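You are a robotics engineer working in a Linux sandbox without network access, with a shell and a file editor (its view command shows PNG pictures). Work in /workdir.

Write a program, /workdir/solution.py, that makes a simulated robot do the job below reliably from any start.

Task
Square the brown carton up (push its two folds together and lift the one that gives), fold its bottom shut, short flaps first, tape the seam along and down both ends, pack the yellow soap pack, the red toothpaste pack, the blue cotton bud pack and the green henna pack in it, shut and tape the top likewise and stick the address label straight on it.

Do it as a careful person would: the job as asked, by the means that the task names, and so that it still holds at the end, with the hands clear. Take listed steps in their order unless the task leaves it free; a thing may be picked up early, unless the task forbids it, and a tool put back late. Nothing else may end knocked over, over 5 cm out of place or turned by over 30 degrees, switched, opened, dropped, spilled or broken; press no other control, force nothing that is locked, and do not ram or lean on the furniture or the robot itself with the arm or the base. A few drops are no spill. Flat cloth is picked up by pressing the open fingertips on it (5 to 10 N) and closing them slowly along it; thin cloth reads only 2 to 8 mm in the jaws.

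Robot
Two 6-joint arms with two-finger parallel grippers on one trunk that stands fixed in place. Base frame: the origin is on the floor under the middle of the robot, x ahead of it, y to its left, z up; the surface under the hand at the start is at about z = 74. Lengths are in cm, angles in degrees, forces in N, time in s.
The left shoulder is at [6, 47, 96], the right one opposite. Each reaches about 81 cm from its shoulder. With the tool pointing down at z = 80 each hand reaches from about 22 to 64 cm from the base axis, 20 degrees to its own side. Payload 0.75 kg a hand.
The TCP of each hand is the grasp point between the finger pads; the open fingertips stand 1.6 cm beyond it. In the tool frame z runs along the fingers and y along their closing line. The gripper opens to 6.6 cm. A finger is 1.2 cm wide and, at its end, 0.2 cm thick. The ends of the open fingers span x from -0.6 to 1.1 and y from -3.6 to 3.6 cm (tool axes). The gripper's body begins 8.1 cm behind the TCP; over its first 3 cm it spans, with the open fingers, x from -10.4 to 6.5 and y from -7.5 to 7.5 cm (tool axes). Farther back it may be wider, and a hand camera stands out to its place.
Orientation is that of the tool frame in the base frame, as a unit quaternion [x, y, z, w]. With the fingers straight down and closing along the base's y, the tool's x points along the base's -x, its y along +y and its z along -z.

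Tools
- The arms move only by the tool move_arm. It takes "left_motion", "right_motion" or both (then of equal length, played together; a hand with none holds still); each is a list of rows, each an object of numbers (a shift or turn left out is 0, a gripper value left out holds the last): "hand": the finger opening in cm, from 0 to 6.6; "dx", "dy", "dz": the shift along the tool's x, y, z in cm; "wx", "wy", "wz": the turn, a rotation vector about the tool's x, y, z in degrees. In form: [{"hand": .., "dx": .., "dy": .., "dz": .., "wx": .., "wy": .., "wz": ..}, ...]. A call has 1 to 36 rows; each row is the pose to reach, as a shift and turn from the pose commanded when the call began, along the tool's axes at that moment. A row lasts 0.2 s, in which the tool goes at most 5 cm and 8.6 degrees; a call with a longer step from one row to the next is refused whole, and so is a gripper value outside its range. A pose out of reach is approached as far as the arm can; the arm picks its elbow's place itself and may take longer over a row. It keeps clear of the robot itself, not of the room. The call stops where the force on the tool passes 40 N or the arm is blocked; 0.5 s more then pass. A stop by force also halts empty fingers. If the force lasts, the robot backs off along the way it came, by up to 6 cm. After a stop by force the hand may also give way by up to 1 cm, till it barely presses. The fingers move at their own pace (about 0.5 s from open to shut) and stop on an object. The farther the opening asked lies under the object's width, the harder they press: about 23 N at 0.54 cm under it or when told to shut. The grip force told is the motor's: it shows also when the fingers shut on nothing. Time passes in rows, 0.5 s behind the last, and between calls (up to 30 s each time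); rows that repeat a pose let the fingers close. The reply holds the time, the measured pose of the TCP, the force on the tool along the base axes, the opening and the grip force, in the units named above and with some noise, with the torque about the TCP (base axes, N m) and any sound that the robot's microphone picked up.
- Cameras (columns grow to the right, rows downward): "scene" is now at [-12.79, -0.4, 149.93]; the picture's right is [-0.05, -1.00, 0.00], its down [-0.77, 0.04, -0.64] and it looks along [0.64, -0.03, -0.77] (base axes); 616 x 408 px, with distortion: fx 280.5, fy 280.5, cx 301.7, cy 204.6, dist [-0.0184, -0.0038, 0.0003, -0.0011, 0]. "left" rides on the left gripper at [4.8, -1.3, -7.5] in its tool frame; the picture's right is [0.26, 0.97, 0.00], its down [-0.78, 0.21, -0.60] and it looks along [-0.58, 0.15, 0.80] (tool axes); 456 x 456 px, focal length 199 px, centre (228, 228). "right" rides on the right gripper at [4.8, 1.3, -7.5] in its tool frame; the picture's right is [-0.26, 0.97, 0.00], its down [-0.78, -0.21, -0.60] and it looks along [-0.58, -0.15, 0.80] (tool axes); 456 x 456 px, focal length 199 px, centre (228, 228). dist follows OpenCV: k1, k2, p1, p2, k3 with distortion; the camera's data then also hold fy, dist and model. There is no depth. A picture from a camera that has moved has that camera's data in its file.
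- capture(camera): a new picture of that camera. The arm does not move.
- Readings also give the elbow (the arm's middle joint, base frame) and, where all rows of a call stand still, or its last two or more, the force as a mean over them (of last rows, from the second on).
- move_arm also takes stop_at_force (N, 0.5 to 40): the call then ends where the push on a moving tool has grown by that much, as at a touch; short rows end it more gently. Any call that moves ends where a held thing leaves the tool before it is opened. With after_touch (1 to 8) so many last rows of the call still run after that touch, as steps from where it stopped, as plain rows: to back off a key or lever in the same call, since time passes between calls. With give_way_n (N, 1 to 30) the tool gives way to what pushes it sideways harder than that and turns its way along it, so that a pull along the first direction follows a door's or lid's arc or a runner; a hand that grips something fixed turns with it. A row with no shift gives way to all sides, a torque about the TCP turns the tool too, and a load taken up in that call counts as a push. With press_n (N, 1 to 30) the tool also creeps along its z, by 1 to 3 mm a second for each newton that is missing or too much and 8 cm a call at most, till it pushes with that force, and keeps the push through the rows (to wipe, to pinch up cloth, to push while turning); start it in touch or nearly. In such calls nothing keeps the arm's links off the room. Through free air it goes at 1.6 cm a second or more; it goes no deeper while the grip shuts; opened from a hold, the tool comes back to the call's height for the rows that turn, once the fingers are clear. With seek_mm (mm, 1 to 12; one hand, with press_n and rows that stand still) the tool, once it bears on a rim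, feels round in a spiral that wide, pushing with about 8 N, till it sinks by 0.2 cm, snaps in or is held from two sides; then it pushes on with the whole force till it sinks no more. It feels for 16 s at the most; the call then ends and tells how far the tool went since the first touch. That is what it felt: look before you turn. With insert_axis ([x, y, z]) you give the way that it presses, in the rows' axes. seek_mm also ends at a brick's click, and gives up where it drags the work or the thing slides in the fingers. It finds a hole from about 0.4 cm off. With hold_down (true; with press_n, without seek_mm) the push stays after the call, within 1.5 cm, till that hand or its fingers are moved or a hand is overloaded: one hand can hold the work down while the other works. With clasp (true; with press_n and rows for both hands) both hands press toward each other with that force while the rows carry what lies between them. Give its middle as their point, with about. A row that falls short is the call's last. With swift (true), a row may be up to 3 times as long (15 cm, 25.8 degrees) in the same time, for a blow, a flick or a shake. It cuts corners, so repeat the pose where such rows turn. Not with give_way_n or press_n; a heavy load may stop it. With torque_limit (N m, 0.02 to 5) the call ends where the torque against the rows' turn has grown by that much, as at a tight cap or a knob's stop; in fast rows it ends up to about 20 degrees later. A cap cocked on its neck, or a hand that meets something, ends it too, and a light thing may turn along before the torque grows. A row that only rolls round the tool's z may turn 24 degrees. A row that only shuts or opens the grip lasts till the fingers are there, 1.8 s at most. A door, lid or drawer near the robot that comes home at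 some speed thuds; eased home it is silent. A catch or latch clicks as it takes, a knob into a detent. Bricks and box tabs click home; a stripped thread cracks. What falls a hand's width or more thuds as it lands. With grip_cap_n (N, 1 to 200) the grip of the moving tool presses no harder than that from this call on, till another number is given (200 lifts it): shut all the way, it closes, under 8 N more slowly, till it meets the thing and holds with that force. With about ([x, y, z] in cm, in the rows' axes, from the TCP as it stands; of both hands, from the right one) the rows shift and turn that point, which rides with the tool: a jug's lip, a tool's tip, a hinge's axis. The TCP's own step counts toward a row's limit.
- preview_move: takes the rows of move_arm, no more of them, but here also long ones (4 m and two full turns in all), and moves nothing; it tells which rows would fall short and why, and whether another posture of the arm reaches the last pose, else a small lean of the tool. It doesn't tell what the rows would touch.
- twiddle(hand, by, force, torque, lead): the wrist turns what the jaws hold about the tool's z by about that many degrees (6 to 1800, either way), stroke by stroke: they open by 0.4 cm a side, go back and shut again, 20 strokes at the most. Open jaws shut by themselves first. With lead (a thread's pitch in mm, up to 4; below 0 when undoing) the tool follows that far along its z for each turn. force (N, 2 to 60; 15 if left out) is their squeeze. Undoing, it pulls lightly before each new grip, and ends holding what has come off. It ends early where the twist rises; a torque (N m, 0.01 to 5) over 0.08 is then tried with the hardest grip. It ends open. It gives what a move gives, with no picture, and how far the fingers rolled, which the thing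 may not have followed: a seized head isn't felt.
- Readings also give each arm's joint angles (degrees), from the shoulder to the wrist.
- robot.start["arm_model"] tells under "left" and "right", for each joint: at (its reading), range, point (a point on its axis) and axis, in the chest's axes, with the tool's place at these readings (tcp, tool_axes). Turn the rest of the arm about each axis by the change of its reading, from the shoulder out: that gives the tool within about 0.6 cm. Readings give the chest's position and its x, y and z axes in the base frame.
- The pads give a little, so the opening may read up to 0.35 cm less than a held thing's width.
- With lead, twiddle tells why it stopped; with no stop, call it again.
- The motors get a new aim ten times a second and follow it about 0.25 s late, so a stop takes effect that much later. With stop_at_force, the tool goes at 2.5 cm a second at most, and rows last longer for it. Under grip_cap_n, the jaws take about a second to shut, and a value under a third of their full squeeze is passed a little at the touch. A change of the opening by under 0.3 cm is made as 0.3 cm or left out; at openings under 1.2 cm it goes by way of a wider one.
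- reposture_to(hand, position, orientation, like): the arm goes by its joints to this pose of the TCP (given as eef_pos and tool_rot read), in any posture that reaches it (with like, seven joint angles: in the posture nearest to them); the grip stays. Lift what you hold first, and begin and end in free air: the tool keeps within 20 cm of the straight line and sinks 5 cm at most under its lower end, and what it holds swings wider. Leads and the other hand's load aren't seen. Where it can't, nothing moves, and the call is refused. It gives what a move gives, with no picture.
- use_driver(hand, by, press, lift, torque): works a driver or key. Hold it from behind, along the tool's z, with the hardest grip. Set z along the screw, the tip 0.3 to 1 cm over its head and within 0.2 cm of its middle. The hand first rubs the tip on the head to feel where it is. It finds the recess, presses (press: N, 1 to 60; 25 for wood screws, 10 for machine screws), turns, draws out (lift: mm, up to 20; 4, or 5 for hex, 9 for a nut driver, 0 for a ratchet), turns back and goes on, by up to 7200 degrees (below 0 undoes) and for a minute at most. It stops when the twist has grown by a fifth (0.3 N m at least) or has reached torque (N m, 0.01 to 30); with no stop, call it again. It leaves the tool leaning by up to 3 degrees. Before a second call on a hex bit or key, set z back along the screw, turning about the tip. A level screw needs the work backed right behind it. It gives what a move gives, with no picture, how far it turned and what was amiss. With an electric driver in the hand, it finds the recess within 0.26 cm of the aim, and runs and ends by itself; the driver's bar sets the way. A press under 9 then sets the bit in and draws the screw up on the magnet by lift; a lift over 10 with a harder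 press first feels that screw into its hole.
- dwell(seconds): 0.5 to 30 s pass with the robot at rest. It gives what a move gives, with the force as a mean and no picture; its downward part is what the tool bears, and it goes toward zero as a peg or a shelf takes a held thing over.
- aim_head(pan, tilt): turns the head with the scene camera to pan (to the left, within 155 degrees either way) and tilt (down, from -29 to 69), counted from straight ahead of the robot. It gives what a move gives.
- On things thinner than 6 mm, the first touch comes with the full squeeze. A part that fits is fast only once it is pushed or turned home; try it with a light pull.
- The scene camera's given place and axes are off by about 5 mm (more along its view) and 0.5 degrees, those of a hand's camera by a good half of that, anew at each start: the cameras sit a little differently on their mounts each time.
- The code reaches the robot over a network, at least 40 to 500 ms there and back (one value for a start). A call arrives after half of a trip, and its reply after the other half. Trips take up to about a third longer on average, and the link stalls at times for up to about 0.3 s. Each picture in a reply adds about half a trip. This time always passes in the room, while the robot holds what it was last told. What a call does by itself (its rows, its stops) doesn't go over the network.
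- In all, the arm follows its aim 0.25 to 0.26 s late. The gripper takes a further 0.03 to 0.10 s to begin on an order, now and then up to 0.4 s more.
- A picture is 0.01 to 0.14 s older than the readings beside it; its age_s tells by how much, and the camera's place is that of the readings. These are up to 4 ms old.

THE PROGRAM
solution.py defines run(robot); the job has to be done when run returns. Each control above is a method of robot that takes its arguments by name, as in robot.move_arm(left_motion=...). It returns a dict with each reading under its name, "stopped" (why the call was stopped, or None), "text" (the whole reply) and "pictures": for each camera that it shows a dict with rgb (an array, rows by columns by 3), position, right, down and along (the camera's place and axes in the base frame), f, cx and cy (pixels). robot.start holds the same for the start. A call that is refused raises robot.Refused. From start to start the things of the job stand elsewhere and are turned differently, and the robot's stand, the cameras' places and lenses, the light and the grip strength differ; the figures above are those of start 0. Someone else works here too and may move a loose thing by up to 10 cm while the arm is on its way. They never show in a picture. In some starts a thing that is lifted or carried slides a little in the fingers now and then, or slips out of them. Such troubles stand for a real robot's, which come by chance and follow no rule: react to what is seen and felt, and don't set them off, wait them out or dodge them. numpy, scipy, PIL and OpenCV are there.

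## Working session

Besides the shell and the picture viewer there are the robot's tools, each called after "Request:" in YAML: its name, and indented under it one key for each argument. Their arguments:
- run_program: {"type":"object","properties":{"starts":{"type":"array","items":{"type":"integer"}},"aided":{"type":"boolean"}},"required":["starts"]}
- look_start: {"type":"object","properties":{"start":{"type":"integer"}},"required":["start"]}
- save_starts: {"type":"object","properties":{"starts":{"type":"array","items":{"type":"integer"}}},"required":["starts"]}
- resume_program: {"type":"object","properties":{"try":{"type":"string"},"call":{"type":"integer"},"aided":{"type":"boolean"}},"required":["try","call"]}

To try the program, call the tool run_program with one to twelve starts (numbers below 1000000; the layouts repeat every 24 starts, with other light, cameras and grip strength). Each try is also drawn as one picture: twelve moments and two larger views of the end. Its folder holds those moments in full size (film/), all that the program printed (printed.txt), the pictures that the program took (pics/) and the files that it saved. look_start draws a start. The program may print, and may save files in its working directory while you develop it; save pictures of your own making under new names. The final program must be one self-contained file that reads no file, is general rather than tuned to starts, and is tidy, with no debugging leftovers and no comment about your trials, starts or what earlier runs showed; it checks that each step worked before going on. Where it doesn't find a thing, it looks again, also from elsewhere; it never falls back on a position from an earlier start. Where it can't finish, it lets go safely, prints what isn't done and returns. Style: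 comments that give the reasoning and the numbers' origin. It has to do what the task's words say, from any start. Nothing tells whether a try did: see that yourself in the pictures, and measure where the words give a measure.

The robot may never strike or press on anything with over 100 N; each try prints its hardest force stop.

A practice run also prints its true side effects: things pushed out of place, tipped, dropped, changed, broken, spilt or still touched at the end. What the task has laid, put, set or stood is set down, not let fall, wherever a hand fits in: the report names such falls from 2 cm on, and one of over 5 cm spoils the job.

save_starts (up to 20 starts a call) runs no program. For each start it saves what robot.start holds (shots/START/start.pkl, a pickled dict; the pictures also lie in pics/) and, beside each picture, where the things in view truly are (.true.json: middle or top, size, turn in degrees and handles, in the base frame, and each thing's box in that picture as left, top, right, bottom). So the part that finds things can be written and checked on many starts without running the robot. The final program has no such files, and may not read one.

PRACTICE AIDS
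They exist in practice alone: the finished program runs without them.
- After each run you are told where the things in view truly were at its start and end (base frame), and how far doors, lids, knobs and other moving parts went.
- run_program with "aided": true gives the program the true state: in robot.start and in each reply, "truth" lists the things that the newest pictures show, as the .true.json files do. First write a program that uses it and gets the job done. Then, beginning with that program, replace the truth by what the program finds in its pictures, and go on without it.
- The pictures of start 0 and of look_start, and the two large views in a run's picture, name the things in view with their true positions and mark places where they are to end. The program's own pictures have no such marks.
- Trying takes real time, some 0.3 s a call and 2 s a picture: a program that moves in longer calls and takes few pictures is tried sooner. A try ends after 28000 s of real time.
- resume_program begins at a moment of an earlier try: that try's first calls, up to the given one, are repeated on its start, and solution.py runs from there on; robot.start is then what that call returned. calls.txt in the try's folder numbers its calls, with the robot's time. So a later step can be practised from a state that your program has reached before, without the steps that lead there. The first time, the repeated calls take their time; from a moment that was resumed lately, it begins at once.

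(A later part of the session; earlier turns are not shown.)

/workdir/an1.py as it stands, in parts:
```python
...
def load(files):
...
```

View /workdir/v/a.png

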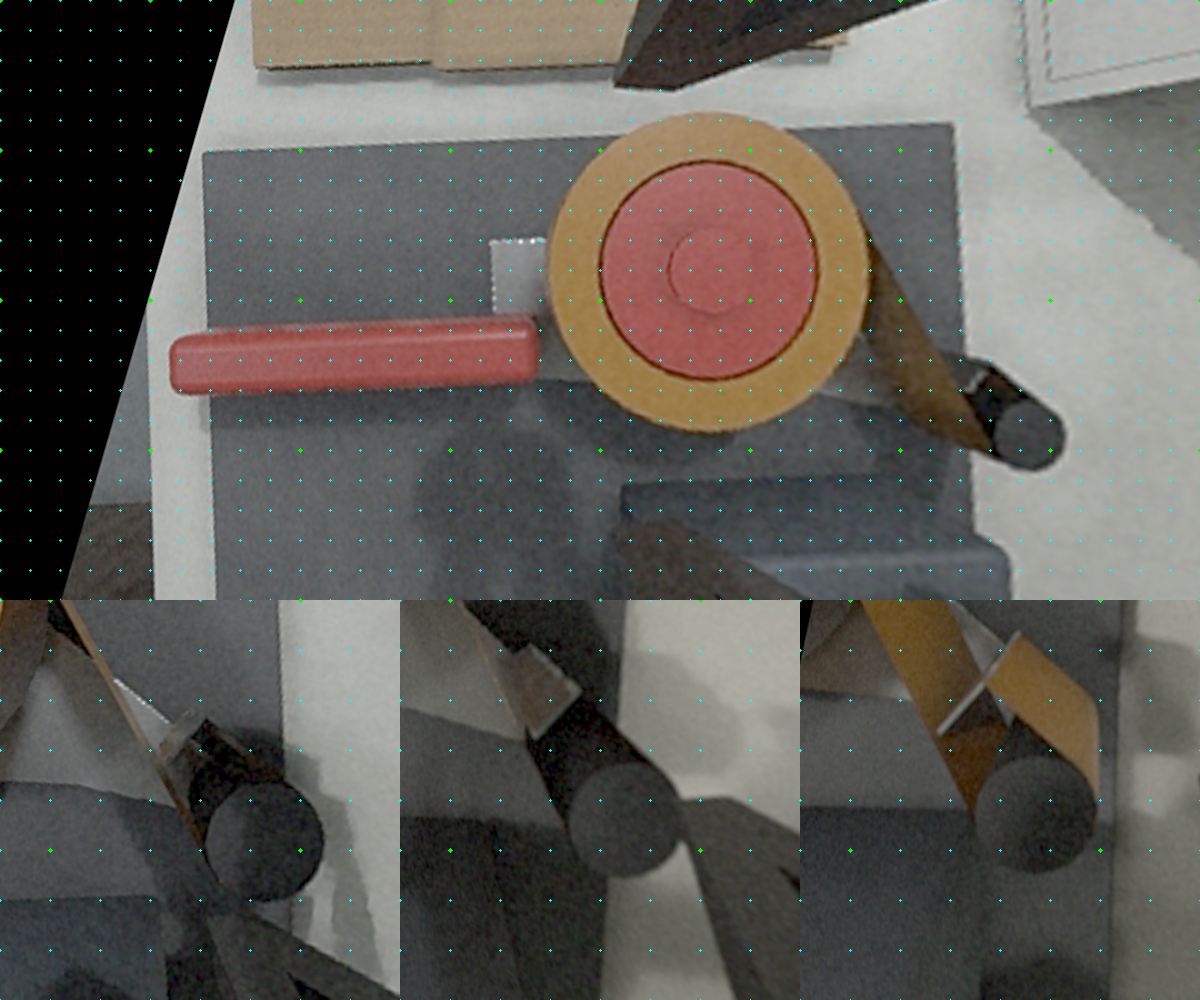

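```bash
cd /workdir && cat b.sh && cat src/core.py && cat src/dbg.py && cat exp/e2.py && cat exp/e4.py && ls runs shots
```

```text
#!/bin/bash
# usage: b.sh exp.py  -> builds solution.py from core + dbg + exp
cd /workdir; cat src/core.py src/dbg.py "$@" > solution.py; python3 -m py_compile solution.py
import math
import numpy as np
import cv2
from scipy.spatial.transform import Rotation as Rot
from scipy.optimize import least_squares

UP = np.array([0.0, 0.0, 1.0])
SHOULDER = {"left": np.array([6.0, 47.0, 96.0]), "right": np.array([6.0, -47.0, 96.0])}
SIDE = {"left": 1.0, "right": -1.0}


def vec(*a):
    return np.array(a, float)


def unit(v):
    v = np.asarray(v, float)
    return v / np.linalg.norm(v)


def turn(axis, deg):
    return Rot.from_rotvec(unit(axis) * math.radians(deg)).as_matrix()


def heading(deg):
    return vec(math.cos(math.radians(deg)), math.sin(math.radians(deg)), 0)


def frame_zy(z, y):
    """Tool axes with the fingers along z and their closing line as near y as can be."""
    z = unit(z)
    y = unit(np.asarray(y, float) - z * np.dot(y, z))
    return np.column_stack([np.cross(y, z), y, z])


def aim(azimuth, dip, roll=0.0):
    """Tool axes: fingers toward the azimuth, dip degrees under the level, closing level at roll 0
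    (the hand's camera is then under the fingers)."""
    h = heading(azimuth)
    z = h * math.cos(math.radians(dip)) - UP * math.sin(math.radians(dip))
    return frame_zy(z, np.cross(UP, h)) @ turn([0, 0, 1], roll)


def angle_between(Ra, Rb):
    return math.degrees(Rot.from_matrix(Ra.T @ Rb).magnitude())


# Link lengths and joint ranges as in robot.start["arm_model"]; the wrist's three axes meet.
UPPER, FORE, HAND, CRANK = 30.58, 30.0, 20.0, 11.23
JOINT_LO = vec(-175, -104, 2, -175, -105, -175)
JOINT_HI = vec(175, 70, 178, 175, 126, 175)


def arm_postures(side, p, R):
    """Joint angles (wrist plain, wrist flipped) that give the pose, and the reach to spare in cm."""
    w = p - HAND * R[:, 2] - SHOULDER[side]
    az = math.degrees(math.atan2(w[1], w[0]))
    d = np.linalg.norm(w)
    spare = UPPER + FORE - d
    d = min(d, UPPER + FORE - 1e-6)
    bend = math.degrees(math.acos(np.clip((d * d - UPPER ** 2 - FORE ** 2) / (2 * UPPER * FORE), -1, 1)))
    lead = math.degrees(math.atan2(FORE * math.sin(math.radians(bend)), UPPER + FORE * math.cos(math.radians(bend))))
    q2 = math.degrees(math.atan2(math.hypot(w[0], w[1]), w[2])) - lead - CRANK
    q3 = bend + CRANK
    M = aim(az, q2 + q3 - 90).T @ R
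    a, b, c = Rot.from_matrix(M).as_euler("ZYZ", degrees=True)
    wrap = lambda x: (x + 180) % 360 - 180
    s = -SIDE[side]
    return [vec(s * az, q2, q3, s * wrap(a + k), sign * b, s * wrap(c + k)) for k, sign in ((0, 1), (180, -1))], spare


class Arms:
    """Turns paths in the base frame into move_arm rows, and keeps track of the commanded poses."""

    def __init__(self, robot):
        self.robot = robot
        self.last = robot.start
        self.cmd = {s: self.pose(s) for s in SIDE}
        self.grip = {s: self.last[s + "_opening"] for s in SIDE}

    def pose(self, side):
        return vec(*self.last[side + "_eef_pos"]), Rot.from_quat(self.last[side + "_tool_rot"]).as_matrix()

    def joints(self, side):
        return np.delete(vec(*self.last[side + "_joint angles"]), 2)

    def force(self, side):
        return vec(*self.last[side + "_force"])

    def opening(self, side):
        return self.last[side + "_opening"]

    def play(self, paths, **options):
        """paths: {side: [(p, R, opening), ...]}, one entry a row. Returns why it stopped, or None."""
        n = max(len(v) for v in paths.values())
        for first in range(0, n, 36):
            motions, ends = {}, {}
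            for side, path in paths.items():
                path = (path + [path[-1]] * n)[first:min(n, first + 36)]
                p0, R0 = self.cmd[side]
                rows = []
                for p, R, g in path:
                    d = R0.T @ (p - p0)
                    w = Rot.from_matrix(R0.T @ R).as_rotvec(degrees=True)
                    row = dict(zip(("dx", "dy", "dz", "wx", "wy", "wz"), map(float, (*d, *w))))
                    if g is not None:
                        row["hand"] = self.grip[side] = float(g)
                    rows.append(row)
                motions[side + "_motion"] = rows
                ends[side] = path[-1][:2]
            self.last = self.robot.move_arm(**motions, **options)
            if self.last["stopped"]:
                for side in paths:
                    self.cmd[side] = self.pose(side)
                return self.last["stopped"]
            self.cmd.update(ends)
        return None

    def go(self, step=3.0, swing=7.5, hold=0, options={}, **goals):
        """Straight moves through the waypoints (p, R[, opening]) of each hand, in step with each other."""
        goals = {s: (g if isinstance(g, list) else [g]) for s, g in goals.items()}
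        paths = {s: [] for s in goals}
        at = {s: self.cmd[s] for s in goals}
        for k in range(max(len(g) for g in goals.values())):
            leg = {s: g[min(k, len(g) - 1)] for s, g in goals.items()}
            leg = {s: (at[s][0] if w[0] is None else vec(*w[0]), at[s][1] if w[1] is None else w[1],
                       w[2] if len(w) > 2 else None) for s, w in leg.items()}
            n = max(max(np.linalg.norm(w[0] - at[s][0]) / step, angle_between(at[s][1], w[1]) / swing)
                    for s, w in leg.items())
            n = max(1, math.ceil(n))
            for s, (p, R, g) in leg.items():
                p0, R0 = at[s]
                w = Rot.from_matrix(R0.T @ R).as_rotvec()
                paths[s] += [(p0 + (p - p0) * i / n, R0 @ Rot.from_rotvec(w * i / n).as_matrix(), g)
                             for i in range(1, n + 1)]
                at[s] = (p, R)
        for s in paths:
            paths[s] += [paths[s][-1]] * hold
        return self.play(paths, **options)

    def picture(self, camera):
        return self.robot.capture(camera=camera)["pictures"][camera]


def arm_chain(side, q):
    """The TCP's pose at these joint angles, and each joint's (point, axis)."""
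    s = -SIDE[side]
    az = s * q[0]
    h, across = heading(az), heading(az + 90)
    lean = math.radians(q[1] + CRANK)
    elbow = SHOULDER[side] + UPPER * (h * math.sin(lean) + UP * math.cos(lean))
    R3 = aim(az, q[1] + q[2] - 90)
    wrist = elbow + FORE * R3[:, 2]
    R4 = R3 @ turn([0, 0, 1], s * q[3])
    R = R4 @ turn([0, 1, 0], q[4]) @ turn([0, 0, 1], s * q[5])
    joints = [(SHOULDER[side], s * UP), (SHOULDER[side], across), (elbow, across),
              (wrist, s * R3[:, 2]), (wrist, R4[:, 1]), (wrist, s * R[:, 2])]
    return wrist + HAND * R[:, 2], R, joints


def jacobian(side, q):
    """TCP shift (cm) and turn (rad) for a radian of each joint."""
    p, _, joints = arm_chain(side, q)
    return np.array([np.r_[np.cross(a, p - o), a] for o, a in joints]).T

np.set_printoptions(precision=1, suppress=True, linewidth=200)
def show(A, tag='', sides=('left','right')):
    o=f"{tag} t={A.last.get('t')} stop={A.last.get('stopped')}"
    for s in sides:
        p,R=A.pose(s)
        o+=f" | {s[0]} p={p} e={p-A.cmd[s][0]} a={angle_between(R,A.cmd[s][1]):.1f} F={A.force(s)} o={A.opening(s)}"
    print(o)
def truth(A,name):
    for t in A.last.get('truth',[]):
        if t['name']==name: return t
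def angles(r):
    return ' '.join(f"{''.join(w[0] for w in t['name'].split()[2:])}={t['now']:.0f}" for t in sorted(r.get('truth',[]),key=lambda t:t['name']) if 'now' in t)
def sd(t): return math.sin(math.radians(t))
def cd(t): return math.cos(math.radians(t))
def tip(p,R): return p-1.6*R[:,2]
def TT(A): return {t['name']:t for t in A.last['truth']}
def wall(A):
    t=TT(A); o=''
    for n in ('left wall','right wall','back wall'):
        if 'brown carton '+n in t: x=t['brown carton '+n]; o+=f" {n[0]}w={x['now']} @{x['centre']}"
    return o
import pickle
class Log:
    """wraps the robot and logs all replies"""
    def __init__(s,robot): s.r=robot; s.start=robot.start; s.Refused=robot.Refused; s.log=[]; s.A=None
    def __getattr__(s,n):
        f=getattr(s.r,n)
        def g(**k):
            before=dict(s.A.cmd) if s.A else None
            r=f(**k)
            e={a:b for a,b in r.items() if a not in('pictures','text')}
            e['call']=n; e['args']=k; e['cmd0']=before; e['n']=len(s.log)+1
            if n=='capture': e['pic']=r['pictures'][k['camera']]
            s.log.append(e); s.lastr=r
            return r
        return g
    def save(s): pickle.dump(s.log,open('log.pkl','wb'))
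def run(robot):
    L=Log(robot); A=Arms(L); L.A=A
    try: exp(A,L)
    finally: L.save()
def settle(A,tol=0.1,n=4,**goal):
    for i in range(n):
        g={}
        for s,p in goal.items():
            e=p-A.pose(s)[0]
            if np.linalg.norm(e)>tol: g[s]=(A.cmd[s][0]+e,A.cmd[s][1])
        if not g: break
        A.go(**g)
STIFF=vec(50,260,230,60,150,10)
def pushing(side,p,R,F,near=None):
    q=arm_postures(side,p,R)[0]; q=q[0] if near is None else min(q,key=lambda x:np.abs(x-near).sum())
    return arm_chain(side,q+np.degrees(jacobian(side,q)[:3].T@vec(*F)/100/STIFF))[:2]
def carton_uv(robot):
    r=robot.capture(camera='scene'); tr={t['name']:t for t in r['truth']}
    c=tr['brown carton left wall']; v=-vec(*c['axis']); u=np.cross(v,UP); az=math.degrees(math.atan2(u[1],u[0]))
    a=vec(*c['pivot'])-15*u; a[2]=74
    return a,u,v,az
def view(side,target,az,dip,dist,roll=0):
    """tool pose that has target at dist from the camera, in the clear part of the picture"""
    R=aim(az,dip,roll); off=vec(4.8,-1.3*SIDE[side],-7.5); d=unit(vec(-0.3,0.08*SIDE[side],0.95))
    return vec(*target)-R@(off+dist*d),R
def gunT(t):
    return vec(*t['centre']),turn(UP,t['yaw'])
def names(r): return sorted(t['name'] for t in r['truth'])
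def exp(A,robot):
    robot.aim_head(pan=0,tilt=48)
    A.go(left=((35,30,100),aim(-60,70)),right=((35,-30,100),aim(60,70)))
    dl,dr=86,62
    a,u,v,az=carton_uv(robot); b=a+22*u
    RL=aim(az,dl); RR=aim(az+180,dr)
    A.go(left=[(tip(a-1.8*u+6*UP,RL),RL,5),(tip(a-1.8*u-0.2*UP,RL),RL)],right=[(tip(b+17*u+6*UP,RR),RR,5),(tip(b+17*u-0.2*UP,RR),RR)])
    P={s:A.pose(s)[0] for s in SIDE}
    P['right']=P['right']-2*u
    for F,up in ((4,3),(14,5)):
        s=A.go(step=0.6,left=pushing('left',P['left'],RL,(F-3)*u-10*UP),right=pushing('right',P['right'],RR,-F*u+up*UP))
    pr=A.pose('right')[0]; tl=A.pose('left')[0]+1.6*RL[:,2]
    for th,F,dl in ((5,14,86),(9,12,86),(15,8,80),(25,5,70),(40,4,55),(60,3,42),(75,3,40),(90,3,38),(100,3,38)):
        RL=aim(az,dl)
        c=pr+15*((cd(th)-1)*u+(sd(th)-sd(2))*UP)
        s=A.go(step=1,swing=5,left=pushing('left',tip(tl+0.3*UP*(86-dl)/40,RL),RL,max(F-3,0)*u-6*UP),right=pushing('right',c,RR,-F*u+(10 if th<45 else 5 if th<70 else -2)*UP))
        print(th,s and 'stop',A.pose('left')[0]+1.6*RL[:,2]-tl,A.pose('right')[0]-c,A.force('right'),wall(A)[:28])
        if s: break
        if th in (25,60,90,100): A.picture('scene')
    A.go(step=0.5,right=(A.cmd['right'][0]+6*u,RR)); print(wall(A))
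    A.go(step=0.5,right=(A.cmd['right'][0]+6*u,RR)); print(wall(A))
    A.picture('scene')
    A.last=robot.dwell(seconds=10); print(wall(A))
def exp(A,robot):
    robot.aim_head(pan=0,tilt=48)
    A.go(left=((35,30,100),aim(-60,70)),right=((35,-34,95),aim(0,80)))
    A.go(right=view('right',(42,-34,80.6),0,105,22)); r=robot.capture(camera='right'); g={t['name']:t for t in r['truth']}['red tape gun']; print(g)
    c,G=gunT(g)
    A.go(right=view('right',c+G@vec(12,-3,2.9),0,108,10.5)); A.picture('right')
    R=aim(g['yaw'],90); p=c+G@vec(-5.8,-1.8,-0.9)
    A.go(right=[(p+12*UP,R,5),(p-0.4*UP,R,5)]); show(A,sides=['right']); A.picture('right')
    A.go(right=(None,None,0),hold=3); show(A,sides=['right']); print(A.last['right_finger_force'])
    p0,R0=A.pose('right')
    A.go(step=1,right=(p+15*UP,R)); show(A,sides=['right']); A.picture('right'); print(TT(A).get('red tape gun'))
    # gun nose down, travelling toward azimuth 120
    def gun(roller,daz,al):
        d=heading(daz); X=-cd(al)*d-sd(al)*UP; Y=-sd(al)*d+cd(al)*UP; Gn=np.c_[X,Y,np.cross(X,Y)]
        cn=vec(*roller)-Gn@vec(14.2,-5.1,0)
        return cn+Gn@G.T@(p0-c), Gn@G.T@R0
    A.go(right=[((36,-28,102),aim(20,45)),gun((50,-12,86),120,50)]); show(A,sides=['right']); print(A.joints('right'))
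    A.picture('scene'); A.picture('right'); print(TT(A).get('red tape gun'))
    A.go(left=view('left',(50,-12,86),-70,25,22)); A.picture('left');show(A)
runs:
002_start1
003_start0
004_start0
005_start0
006_start2
007_start2
008_start3
009_start3
010_start0
011_start3
012_start3
013_start3
014_start2

shots:
0
1
10
11
12
13
14
15
16
17
18
19
2
3
4
5
6
7
8
9
```

View /workdir/start0/pics/000_scene.png

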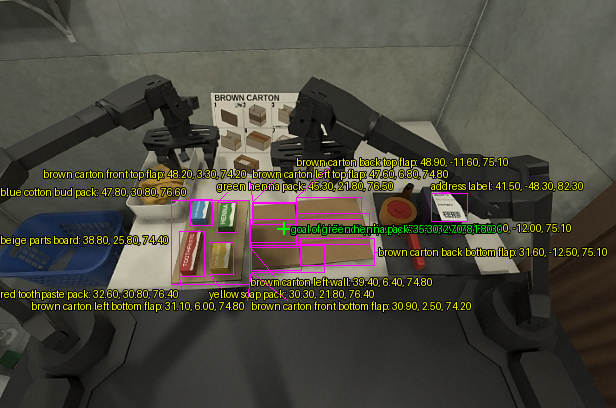

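```bash
cd /workdir && ls shots/0 shots/0/pics v; python3 -c "
import json
for t in json.load(open('shots/0/pics/000_scene.true.json')) if isinstance(json.load(open('shots/0/pics/000_scene.true.json')),list) else json.load(open('shots/0/pics/000_scene.true.json')).items(): print(t)
"; ls runs/014_start2 runs/014_start2/pics; cat runs/014_start2/printed.txt; cat m.py an2.py an4.py
```

```text
shots/0:
pics
start.pkl

shots/0/pics:
000_left.json
000_left.png
000_left.true.json
000_right.json
000_right.png
000_right.true.json
000_scene.json
000_scene.png
000_scene.true.json

v:
a.png
b.png
('time_s', 0.0)
('things', [{'name': 'brown carton', 'centre': [39.5, 2.9, 74.2], 'size': [22.0, 9.6, 0.4], 'yaw': -87.0, 'tilt': 0, 'foot_top_z': [74.0, 74.3]}, {'name': 'yellow soap pack', 'centre': [30.3, 21.8, 76.4], 'size': [8.5, 5.2, 3.2], 'yaw': 0.0, 'tilt': 0, 'foot_top_z': [74.8, 78.0], 'box': [209, 242, 233, 274]}, {'name': 'brown carton inside', 'top': [35.3, 2.7, 81.8], 'size': [20.8, 13.8], 'yaw': -87.0}, {'name': 'red toothpaste pack', 'centre': [32.6, 30.8, 76.4], 'size': [13.5, 3.8, 3.2], 'yaw': 0.0, 'tilt': 0, 'foot_top_z': [74.8, 78.0], 'box': [179, 231, 204, 276]}, {'name': 'blue cotton bud pack', 'centre': [47.8, 30.8, 76.6], 'size': [8.0, 5.0, 3.6], 'yaw': 0.0, 'tilt': 0, 'foot_top_z': [74.8, 78.4], 'box': [190, 199, 212, 225]}, {'name': 'green henna pack', 'centre': [45.3, 21.8, 76.5], 'size': [10.0, 5.0, 3.4], 'yaw': 0.0, 'tilt': 0, 'foot_top_z': [74.8, 78.2], 'box': [217, 202, 237, 232]}, {'name': 'address label', 'centre': [41.5, -48.3, 82.3], 'size': [7.6, 11.4, 0.0], 'yaw': -94.0, 'tilt': 0, 'foot_top_z': [82.2, 82.4], 'box': [431, 193, 467, 221]}, {'name': 'beige parts board', 'centre': [38.8, 25.8, 74.4], 'size': [20.0, 30.0, 0.8], 'yaw': -90.0, 'tilt': 0, 'foot_top_z':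 [74.0, 74.8], 'box': [171, 200, 249, 284]}, {'name': 'brown carton back bottom flap', 'centre': [31.6, -12.5, 75.1], 'handles': [[28.8, -16.2, 75.1]], 'moves': 'turns', 'axis': [0.05, -1.0, 0.0], 'pivot': [35.4, -12.3, 75.1], 'now': 0.0, 'shut_open': [90.0, 0.0], 'box': [300, 238, 374, 265]}, {'name': 'brown carton left wall', 'centre': [39.4, 6.4, 74.8], 'moves': 'turns', 'axis': [-1.0, -0.05, 0.0], 'pivot': [39.7, -1.1, 74.9], 'now': 2.0, 'shut_open': [90.0, 0.0], 'box': [250, 219, 299, 247]}, {'name': 'brown carton front bottom flap', 'centre': [30.9, 2.5, 74.2], 'handles': [[27.8, 5.9, 74.2]], 'moves': 'turns', 'axis': [-0.05, 1.0, 0.0], 'pivot': [34.7, 2.7, 74.2], 'now': 0.0, 'shut_open': [90.0, 0.0], 'box': [251, 245, 324, 272]}, {'name': 'brown carton left bottom flap', 'centre': [31.1, 6.0, 74.8], 'handles': [[28.3, 3.5, 74.9]], 'moves': 'turns', 'axis': [0.05, -1.0, 0.03], 'pivot': [34.9, 6.2, 74.8], 'now': 0.0, 'shut_open': [90.0, 0.0], 'box': [251, 242, 301, 270]}, {'name': 'brown carton left top flap', 'centre': [47.6, 6.8, 74.8], 'handles': [[50.6, 7.0, 74.8]], 'moves': 'turns', 'axis': [-0.05, 1.0, -0.03], 'pivot': [43.8, 6.6, 74.8], 'now': 0.0, 'shut_open': [90.0, 0.0], 'box': [252, 202, 296, 224]}, {'name': 'brown carton back wall', 'centre': [40.2, -12.0, 75.1], 'moves': 'turns', 'axis': [-1.0, -0.05, 0.0], 'pivot': [40.8, -23.0, 74.9], 'now': 178.0, 'shut_open': [90.0, 0.0], 'box': [296, 213, 369, 244]}, {'name': 'brown carton front top flap', 'centre': [48.2, 3.3, 74.2], 'handles': [[51.1, 3.5, 74.2]], 'moves': 'turns', 'axis': [0.05, -1.0, 0.0], 'pivot': [44.3, 3.2, 74.2], 'now': 0.0, 'shut_open': [90.0, 0.0], 'box': [253, 203, 297, 219]}, {'name': 'brown carton back top flap', 'centre': [48.9, -11.6, 75.1], 'handles': [[51.8, -11.5, 75.1]], 'moves':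 'turns', 'axis': [-0.05, 1.0, 0.0], 'pivot': [45.0, -11.8, 75.1], 'now': 0.0, 'shut_open': [90.0, 0.0], 'box': [296, 197, 361, 219]}])
runs/014_start2:
calls.txt
film
film.png
log.pkl
pics
printed.txt
solution.py

runs/014_start2/pics:
000_left.json
000_left.png
000_right.json
000_right.png
000_scene.json
000_scene.png
005_right.json
005_right.png
007_right.json
007_right.png
010_right.json
010_right.png
014_right.json
014_right.png
016_scene.json
016_scene.png
017_right.json
017_right.png
019_left.json
019_left.png
{'name': 'red tape gun', 'centre': [43.7, -34.2, 77.7], 'size': [30.7, 12.5, 5.8], 'yaw': 0.0, 'tilt': 0, 'foot_top_z': [74.8, 80.6], 'handles': [[34.4, -35.9, 77.7]]}
 t=11.3 stop=None | r p=[ 38.3 -35.6  76.8] e=[0.4 0.4 0.4] a=0.8 F=[2.6 0.4 4.2] o=5.01
 t=13.3 stop=None | r p=[ 38.1 -35.6  76.7] e=[0.2 0.4 0.3] a=0.9 F=[-3.1 -1.2  3.3] o=2.19
23.7
 t=17.2 stop=None | r p=[ 37.2 -36.   90.7] e=[-0.7  0.  -1.1] a=2.0 F=[  0.9   0.7 -13. ] o=2.16
{'name': 'red tape gun', 'centre': [42.7, -34.3, 87.9], 'size': [30.7, 12.5, 5.8], 'yaw': -2.0, 'tilt': 36, 'foot_top_z': [76.3, 99.4], 'handles': [[35.1, -35.7, 93.4]]}
 t=21.2 stop=None | r p=[ 39.5 -18.3 101.8] e=[ -6.4 -15.4  -1.7] a=81.7 F=[-9.6 -6.9 -4.6] o=2.16
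[ 40.3  -9.8 128.5  15.4   2.6  51.4]
{'name': 'red tape gun', 'centre': [45.6, -19.4, 103.8], 'size': [30.7, 12.5, 5.8], 'yaw': -10.0, 'tilt': 51, 'foot_top_z': [96.5, 111.2], 'handles': [[36.2, -18.7, 102.9]]}
 t=25.1 stop=None | l p=[45.1  0.4 89.8] e=[-0.   0.5 -0.2] a=0.9 F=[-8.4  8.1  4.2] o=6.6 | r p=[ 39.6 -18.2 102. ] e=[ -6.4 -15.3  -1.5] a=81.5 F=[-7.1 -6.3 -2. ] o=2.16
#!/usr/bin/env python3
"""m.py out cols scale file[:x0,y0,x1,y1][@rot] ... : montage"""
import sys
from PIL import Image, ImageDraw
out,cols,scale=sys.argv[1],int(sys.argv[2]),float(sys.argv[3])
ims=[]
import os
if os.path.exists("/workdir/v/"+out+".png"): os.remove("/workdir/v/"+out+".png")
for a in sys.argv[4:]:
    rot=0;g=1
    if '^' in a: a,g=a.split('^'); g=float(g)
    if '@' in a: a,rot=a.split('@'); rot=int(rot)
    box=None
    if ':' in a: a,b=a.split(':'); box=tuple(map(int,b.split(',')))
    m=Image.open(a).convert('RGB')
    if box: m=m.crop(box)
    if rot: m=m.rotate(rot,expand=True)
    if g!=1: m=m.point(lambda v:int(255*(v/255)**(1/g)))
    m=m.resize((int(m.width*scale),int(m.height*scale)),Image.LANCZOS)
    ImageDraw.Draw(m).text((2,2),a.split('/')[-1][:-4],fill=(255,255,0))
    ims.append(m)
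w=max(m.width for m in ims);h=max(m.height for m in ims)
W=Image.new('RGB',(w*cols,h*((len(ims)+cols-1)//cols)))
for i,m in enumerate(ims): W.paste(m,(i%cols*w,i//cols*h))
W.save('/workdir/v/'+out+'.png'); print(W.size)
exec(open('/workdir/src/core.py').read())
import pickle,json,sys,itertools
np.set_printoptions(precision=2, suppress=True,linewidth=200)
def corners(t):
    R=turn(UP,t['yaw']); s=vec(*t['size'])/2
    return np.array([vec(*t['centre'])+R@(s*k) for k in itertools.product((-1,1),repeat=3)])
def proj(c,P,x=np.zeros(6)):
    R=Rot.from_rotvec(np.radians(x[3:])).as_matrix()@np.c_[c['right'],c['down'],c['along']]
    q=(P-c['position']-x[:3])@R; n=q[:,:2]/q[:,2:]
    if 'dist' in c:
        k1,k2,p1,p2,k3=c['dist']; r2=(n**2).sum(1); X,Y=n.T; f=1+k1*r2+k2*r2**2
        n=np.c_[X*f+2*p1*X*Y+p2*(r2+2*X*X),Y*f+p1*(r2+2*Y*Y)+2*p2*X*Y]
    return n*c['f']+[c['cx'],c['cy']]
if __name__=='__main__':
  for i in range(0,8):
    s=pickle.load(open(f'shots/{i}/start.pkl','rb'))
    for cam in ('left','scene'):
        c=s['pictures'][cam]
        T=[t for t in json.load(open(f'shots/{i}/pics/000_{cam}.true.json'))['things'] if 'box' in t and 'pack' in t['name']]
        print(i,cam,[ (np.r_[proj(c,corners(t)).min(0),proj(c,corners(t)).max(0)]-t['box']).round(0).astype(int).tolist() for t in T])
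exec(open('an2.py').read().split("if __name__")[0])
L=pickle.load(open('runs/014_start2/log.pkl','rb'))
P=[e['pic'] for e in L if e['call']=='capture']
L5=[(cv2.imread(f'runs/005_start0/pics/{n}_right.png')[...,::-1],json.load(open(f'runs/005_start0/pics/{n}_right.json'))) for n in ('005','007')]
def rect(c,rgb,c0,yaw,z,x0,x1,y0,y1,k):
    X,Y=np.meshgrid(np.arange(x0,x1,1/k),np.arange(y1,y0,-1/k))
    W=np.c_[X.ravel(),Y.ravel(),0*X.ravel()]@turn(UP,yaw).T+vec(*c0,z)
    uv=proj({a:np.array(b) for a,b in c.items()},W).astype(np.float32).reshape(*X.shape,2)
    im=cv2.remap(np.ascontiguousarray(rgb),uv[...,0],uv[...,1],cv2.INTER_CUBIC)
    im=(255*(im/255.)**(1/1.8)).astype(np.uint8)
    for x in range(math.ceil(x0),int(x1)+1):
        for y in range(math.ceil(y0),int(y1)+1):
            cv2.circle(im,(int((x-x0)*k),int((y1-y)*k)),2 if x%5==0 and y%5==0 else 1,(0,255,0) if x%5==0 and y%5==0 else (0,255,255),-1)
    return im
a=rect(P[0],P[0]['rgb'],(43.7,-34.2),0,80.4,-20,20,-10,10,30)
b=rect(P[1],P[1]['rgb'],(43.7,-34.2),0,80.4,9,17,-8,0,50)
c=[rect(j,i,(38.9,-34.2),-4,80.4,9,17,-8,0,50) for i,j in L5]
cv2.imwrite('v/a.png',np.vstack([a,np.hstack([b]+c)])[...,::-1])
print(P[0]['position'],P[1]['position'],[j['position'] for i,j in L5])
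```

```bash
cd /workdir && python3 an4.py && ls runs/*/pics | head -120; python3 m.py b 2 1.5 runs/014_start2/pics/007_right.png^1.5 runs/014_start2/pics/019_left.png^1.5
```

```text
[ 40.81 -32.22 102.39] [ 55.75 -36.03  91.18] [[48.75, -34.54, 90.83], [54.09, -34.38, 91.27]]
runs/002_start1/pics:
000_left.json
000_left.png
000_right.json
000_right.png
000_scene.json
000_scene.png

runs/003_start0/pics:
000_left.json
000_left.png
000_right.json
000_right.png
000_scene.json
000_scene.png
004_scene.json
004_scene.png

runs/004_start0/pics:
000_left.json
000_left.png
000_right.json
000_right.png
000_scene.json
000_scene.png
003_scene.json
003_scene.png
004_right.json
004_right.png
006_left.json
006_left.png
007_right.json
007_right.png
010_left.json
010_left.png
011_right.json
011_right.png
014_right.json
014_right.png
016_right.json
016_right.png
019_right.json
019_right.png
020_scene.json
020_scene.png

runs/005_start0/pics:
000_left.json
000_left.png
000_right.json
000_right.png
000_scene.json
000_scene.png
005_right.json
005_right.png
007_right.json
007_right.png
010_right.json
010_right.png
012_right.json
012_right.png
015_right.json
015_right.png
017_right.json
017_right.png
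020_left.json
020_left.png
022_left.json
022_left.png

runs/006_start2/pics:
000_left.json
000_left.png
000_right.json
000_right.png
000_scene.json
000_scene.png
003_left.json
003_left.png
004_right.json
004_right.png
007_left.json
007_left.png
010_left.json
010_left.png
011_right.json
011_right.png
012_scene.json
012_scene.png
016_scene.json
016_scene.png
019_scene.json
019_scene.png
024_scene.json
024_scene.png
026_scene.json
026_scene.png
029_scene.json
029_scene.png

runs/007_start2/pics:
000_left.json
000_left.png
000_right.json
000_right.png
000_scene.json
000_scene.png
007_scene.json
007_scene.png
012_scene.json
012_scene.png
014_scene.json
014_scene.png
017_scene.json
017_scene.png

runs/008_start3/pics:
000_left.json
000_left.png
000_right.json
(1368, 684)
```

View /workdir/v/a.png

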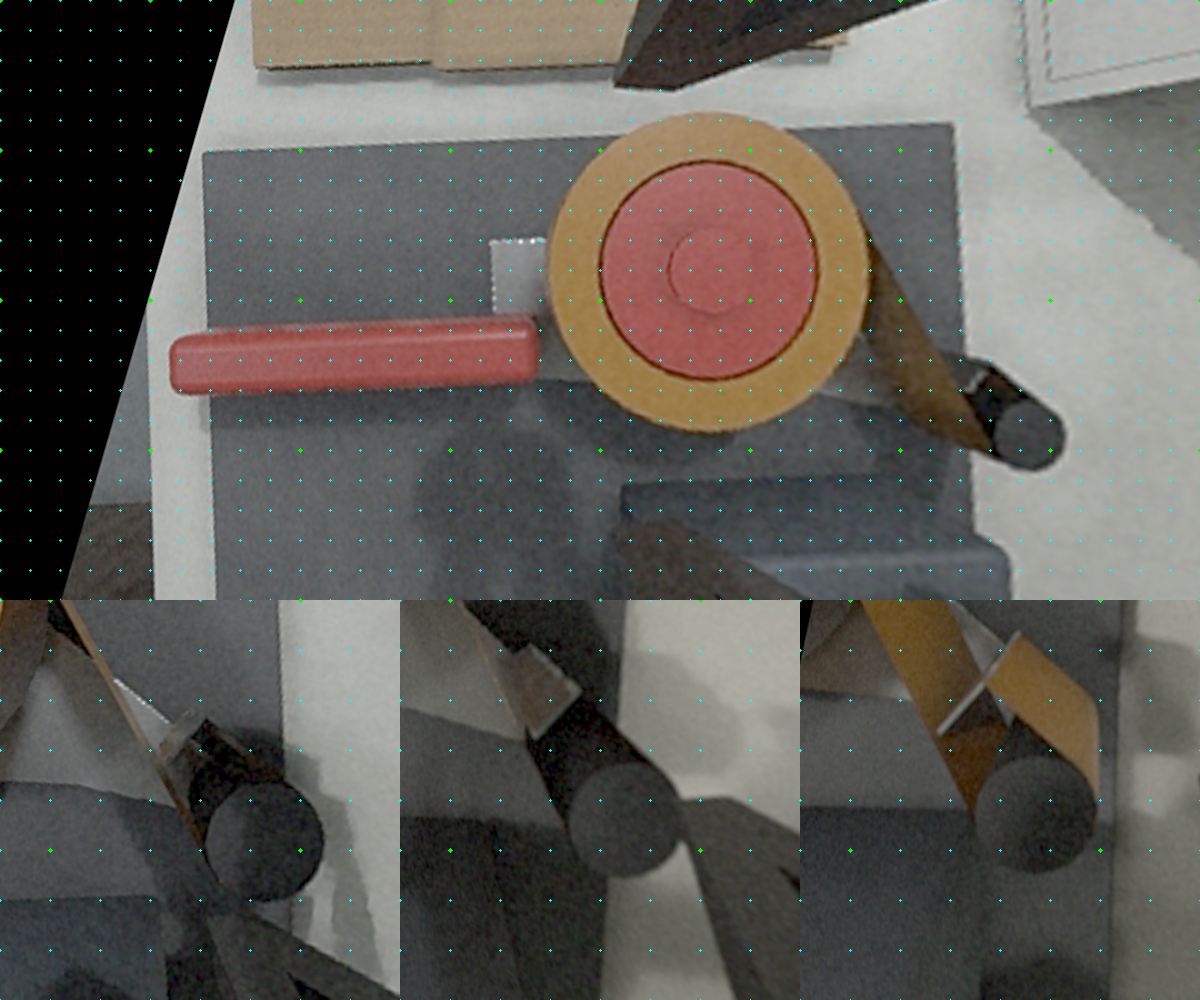

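View /workdir/v/b.png

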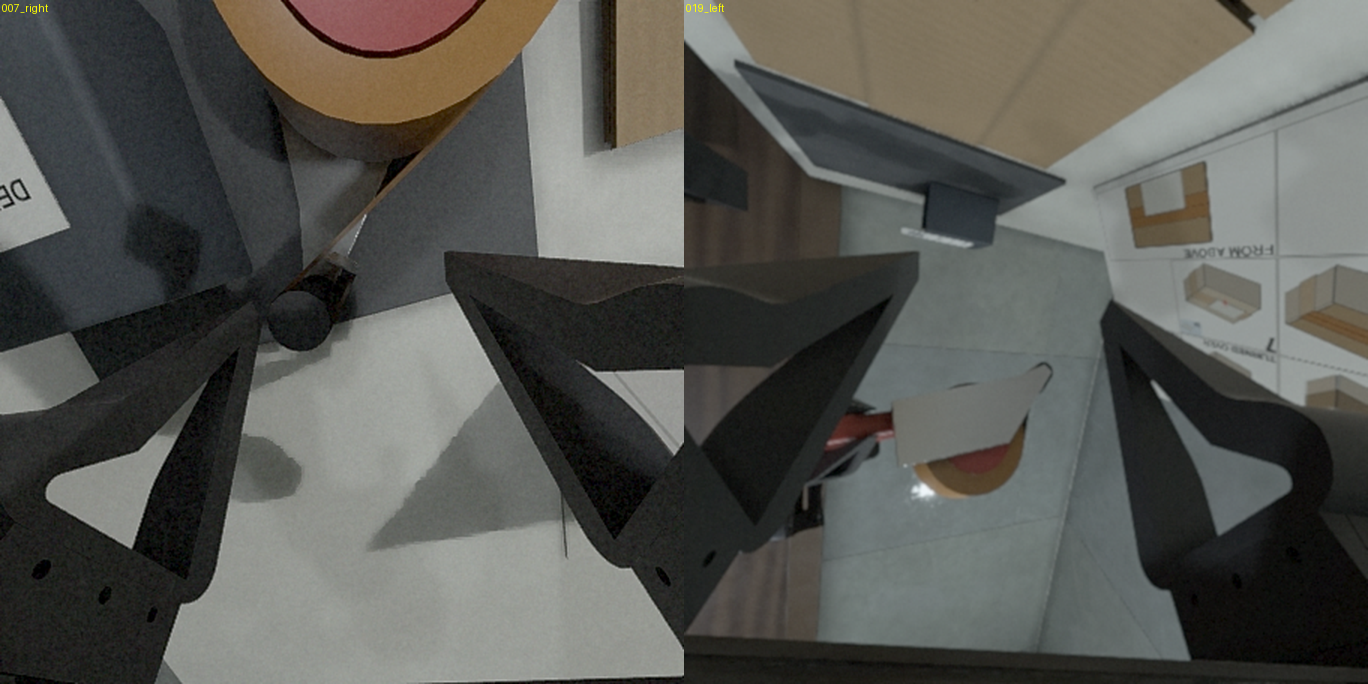

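```bash
cd /workdir && python3 m.py b 4 0.6 runs/004_start0/pics/0{04,07,11,14,16,19}_right.png runs/004_start0/pics/0{06,10}_left.png runs/005_start0/pics/0{10,12,15,17}_right.png runs/005_start0/pics/0{20,22}_left.png
```

```text
(1092, 1092)
```

View /workdir/v/b.png

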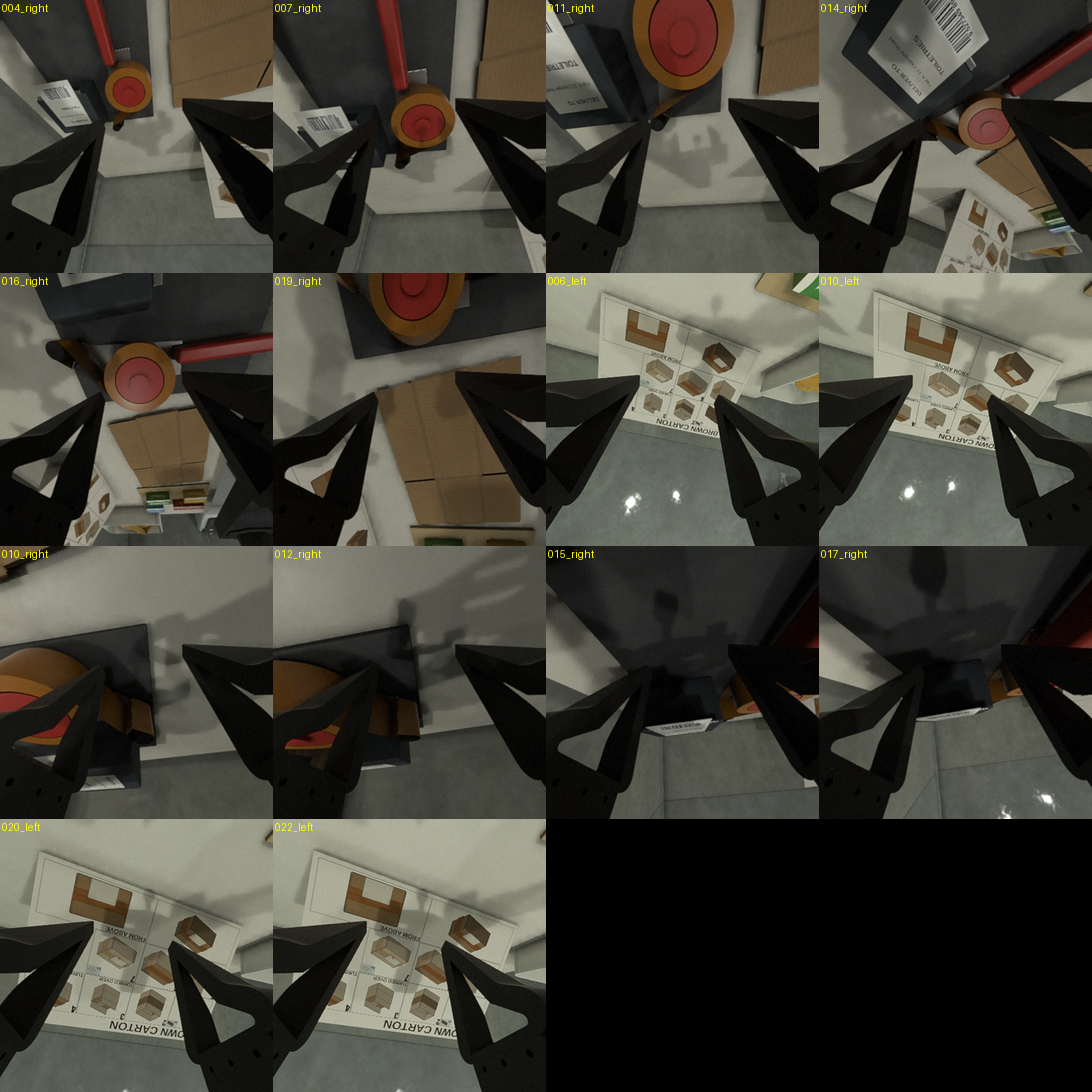

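```bash
cd /workdir && python3 m.py b 2 2.6 runs/005_start0/pics/022_left.png:50,40,410,380@180^1.1 runs/004_start0/pics/010_left.png:80,20,420,280@180
```

```text
(1872, 884)
```

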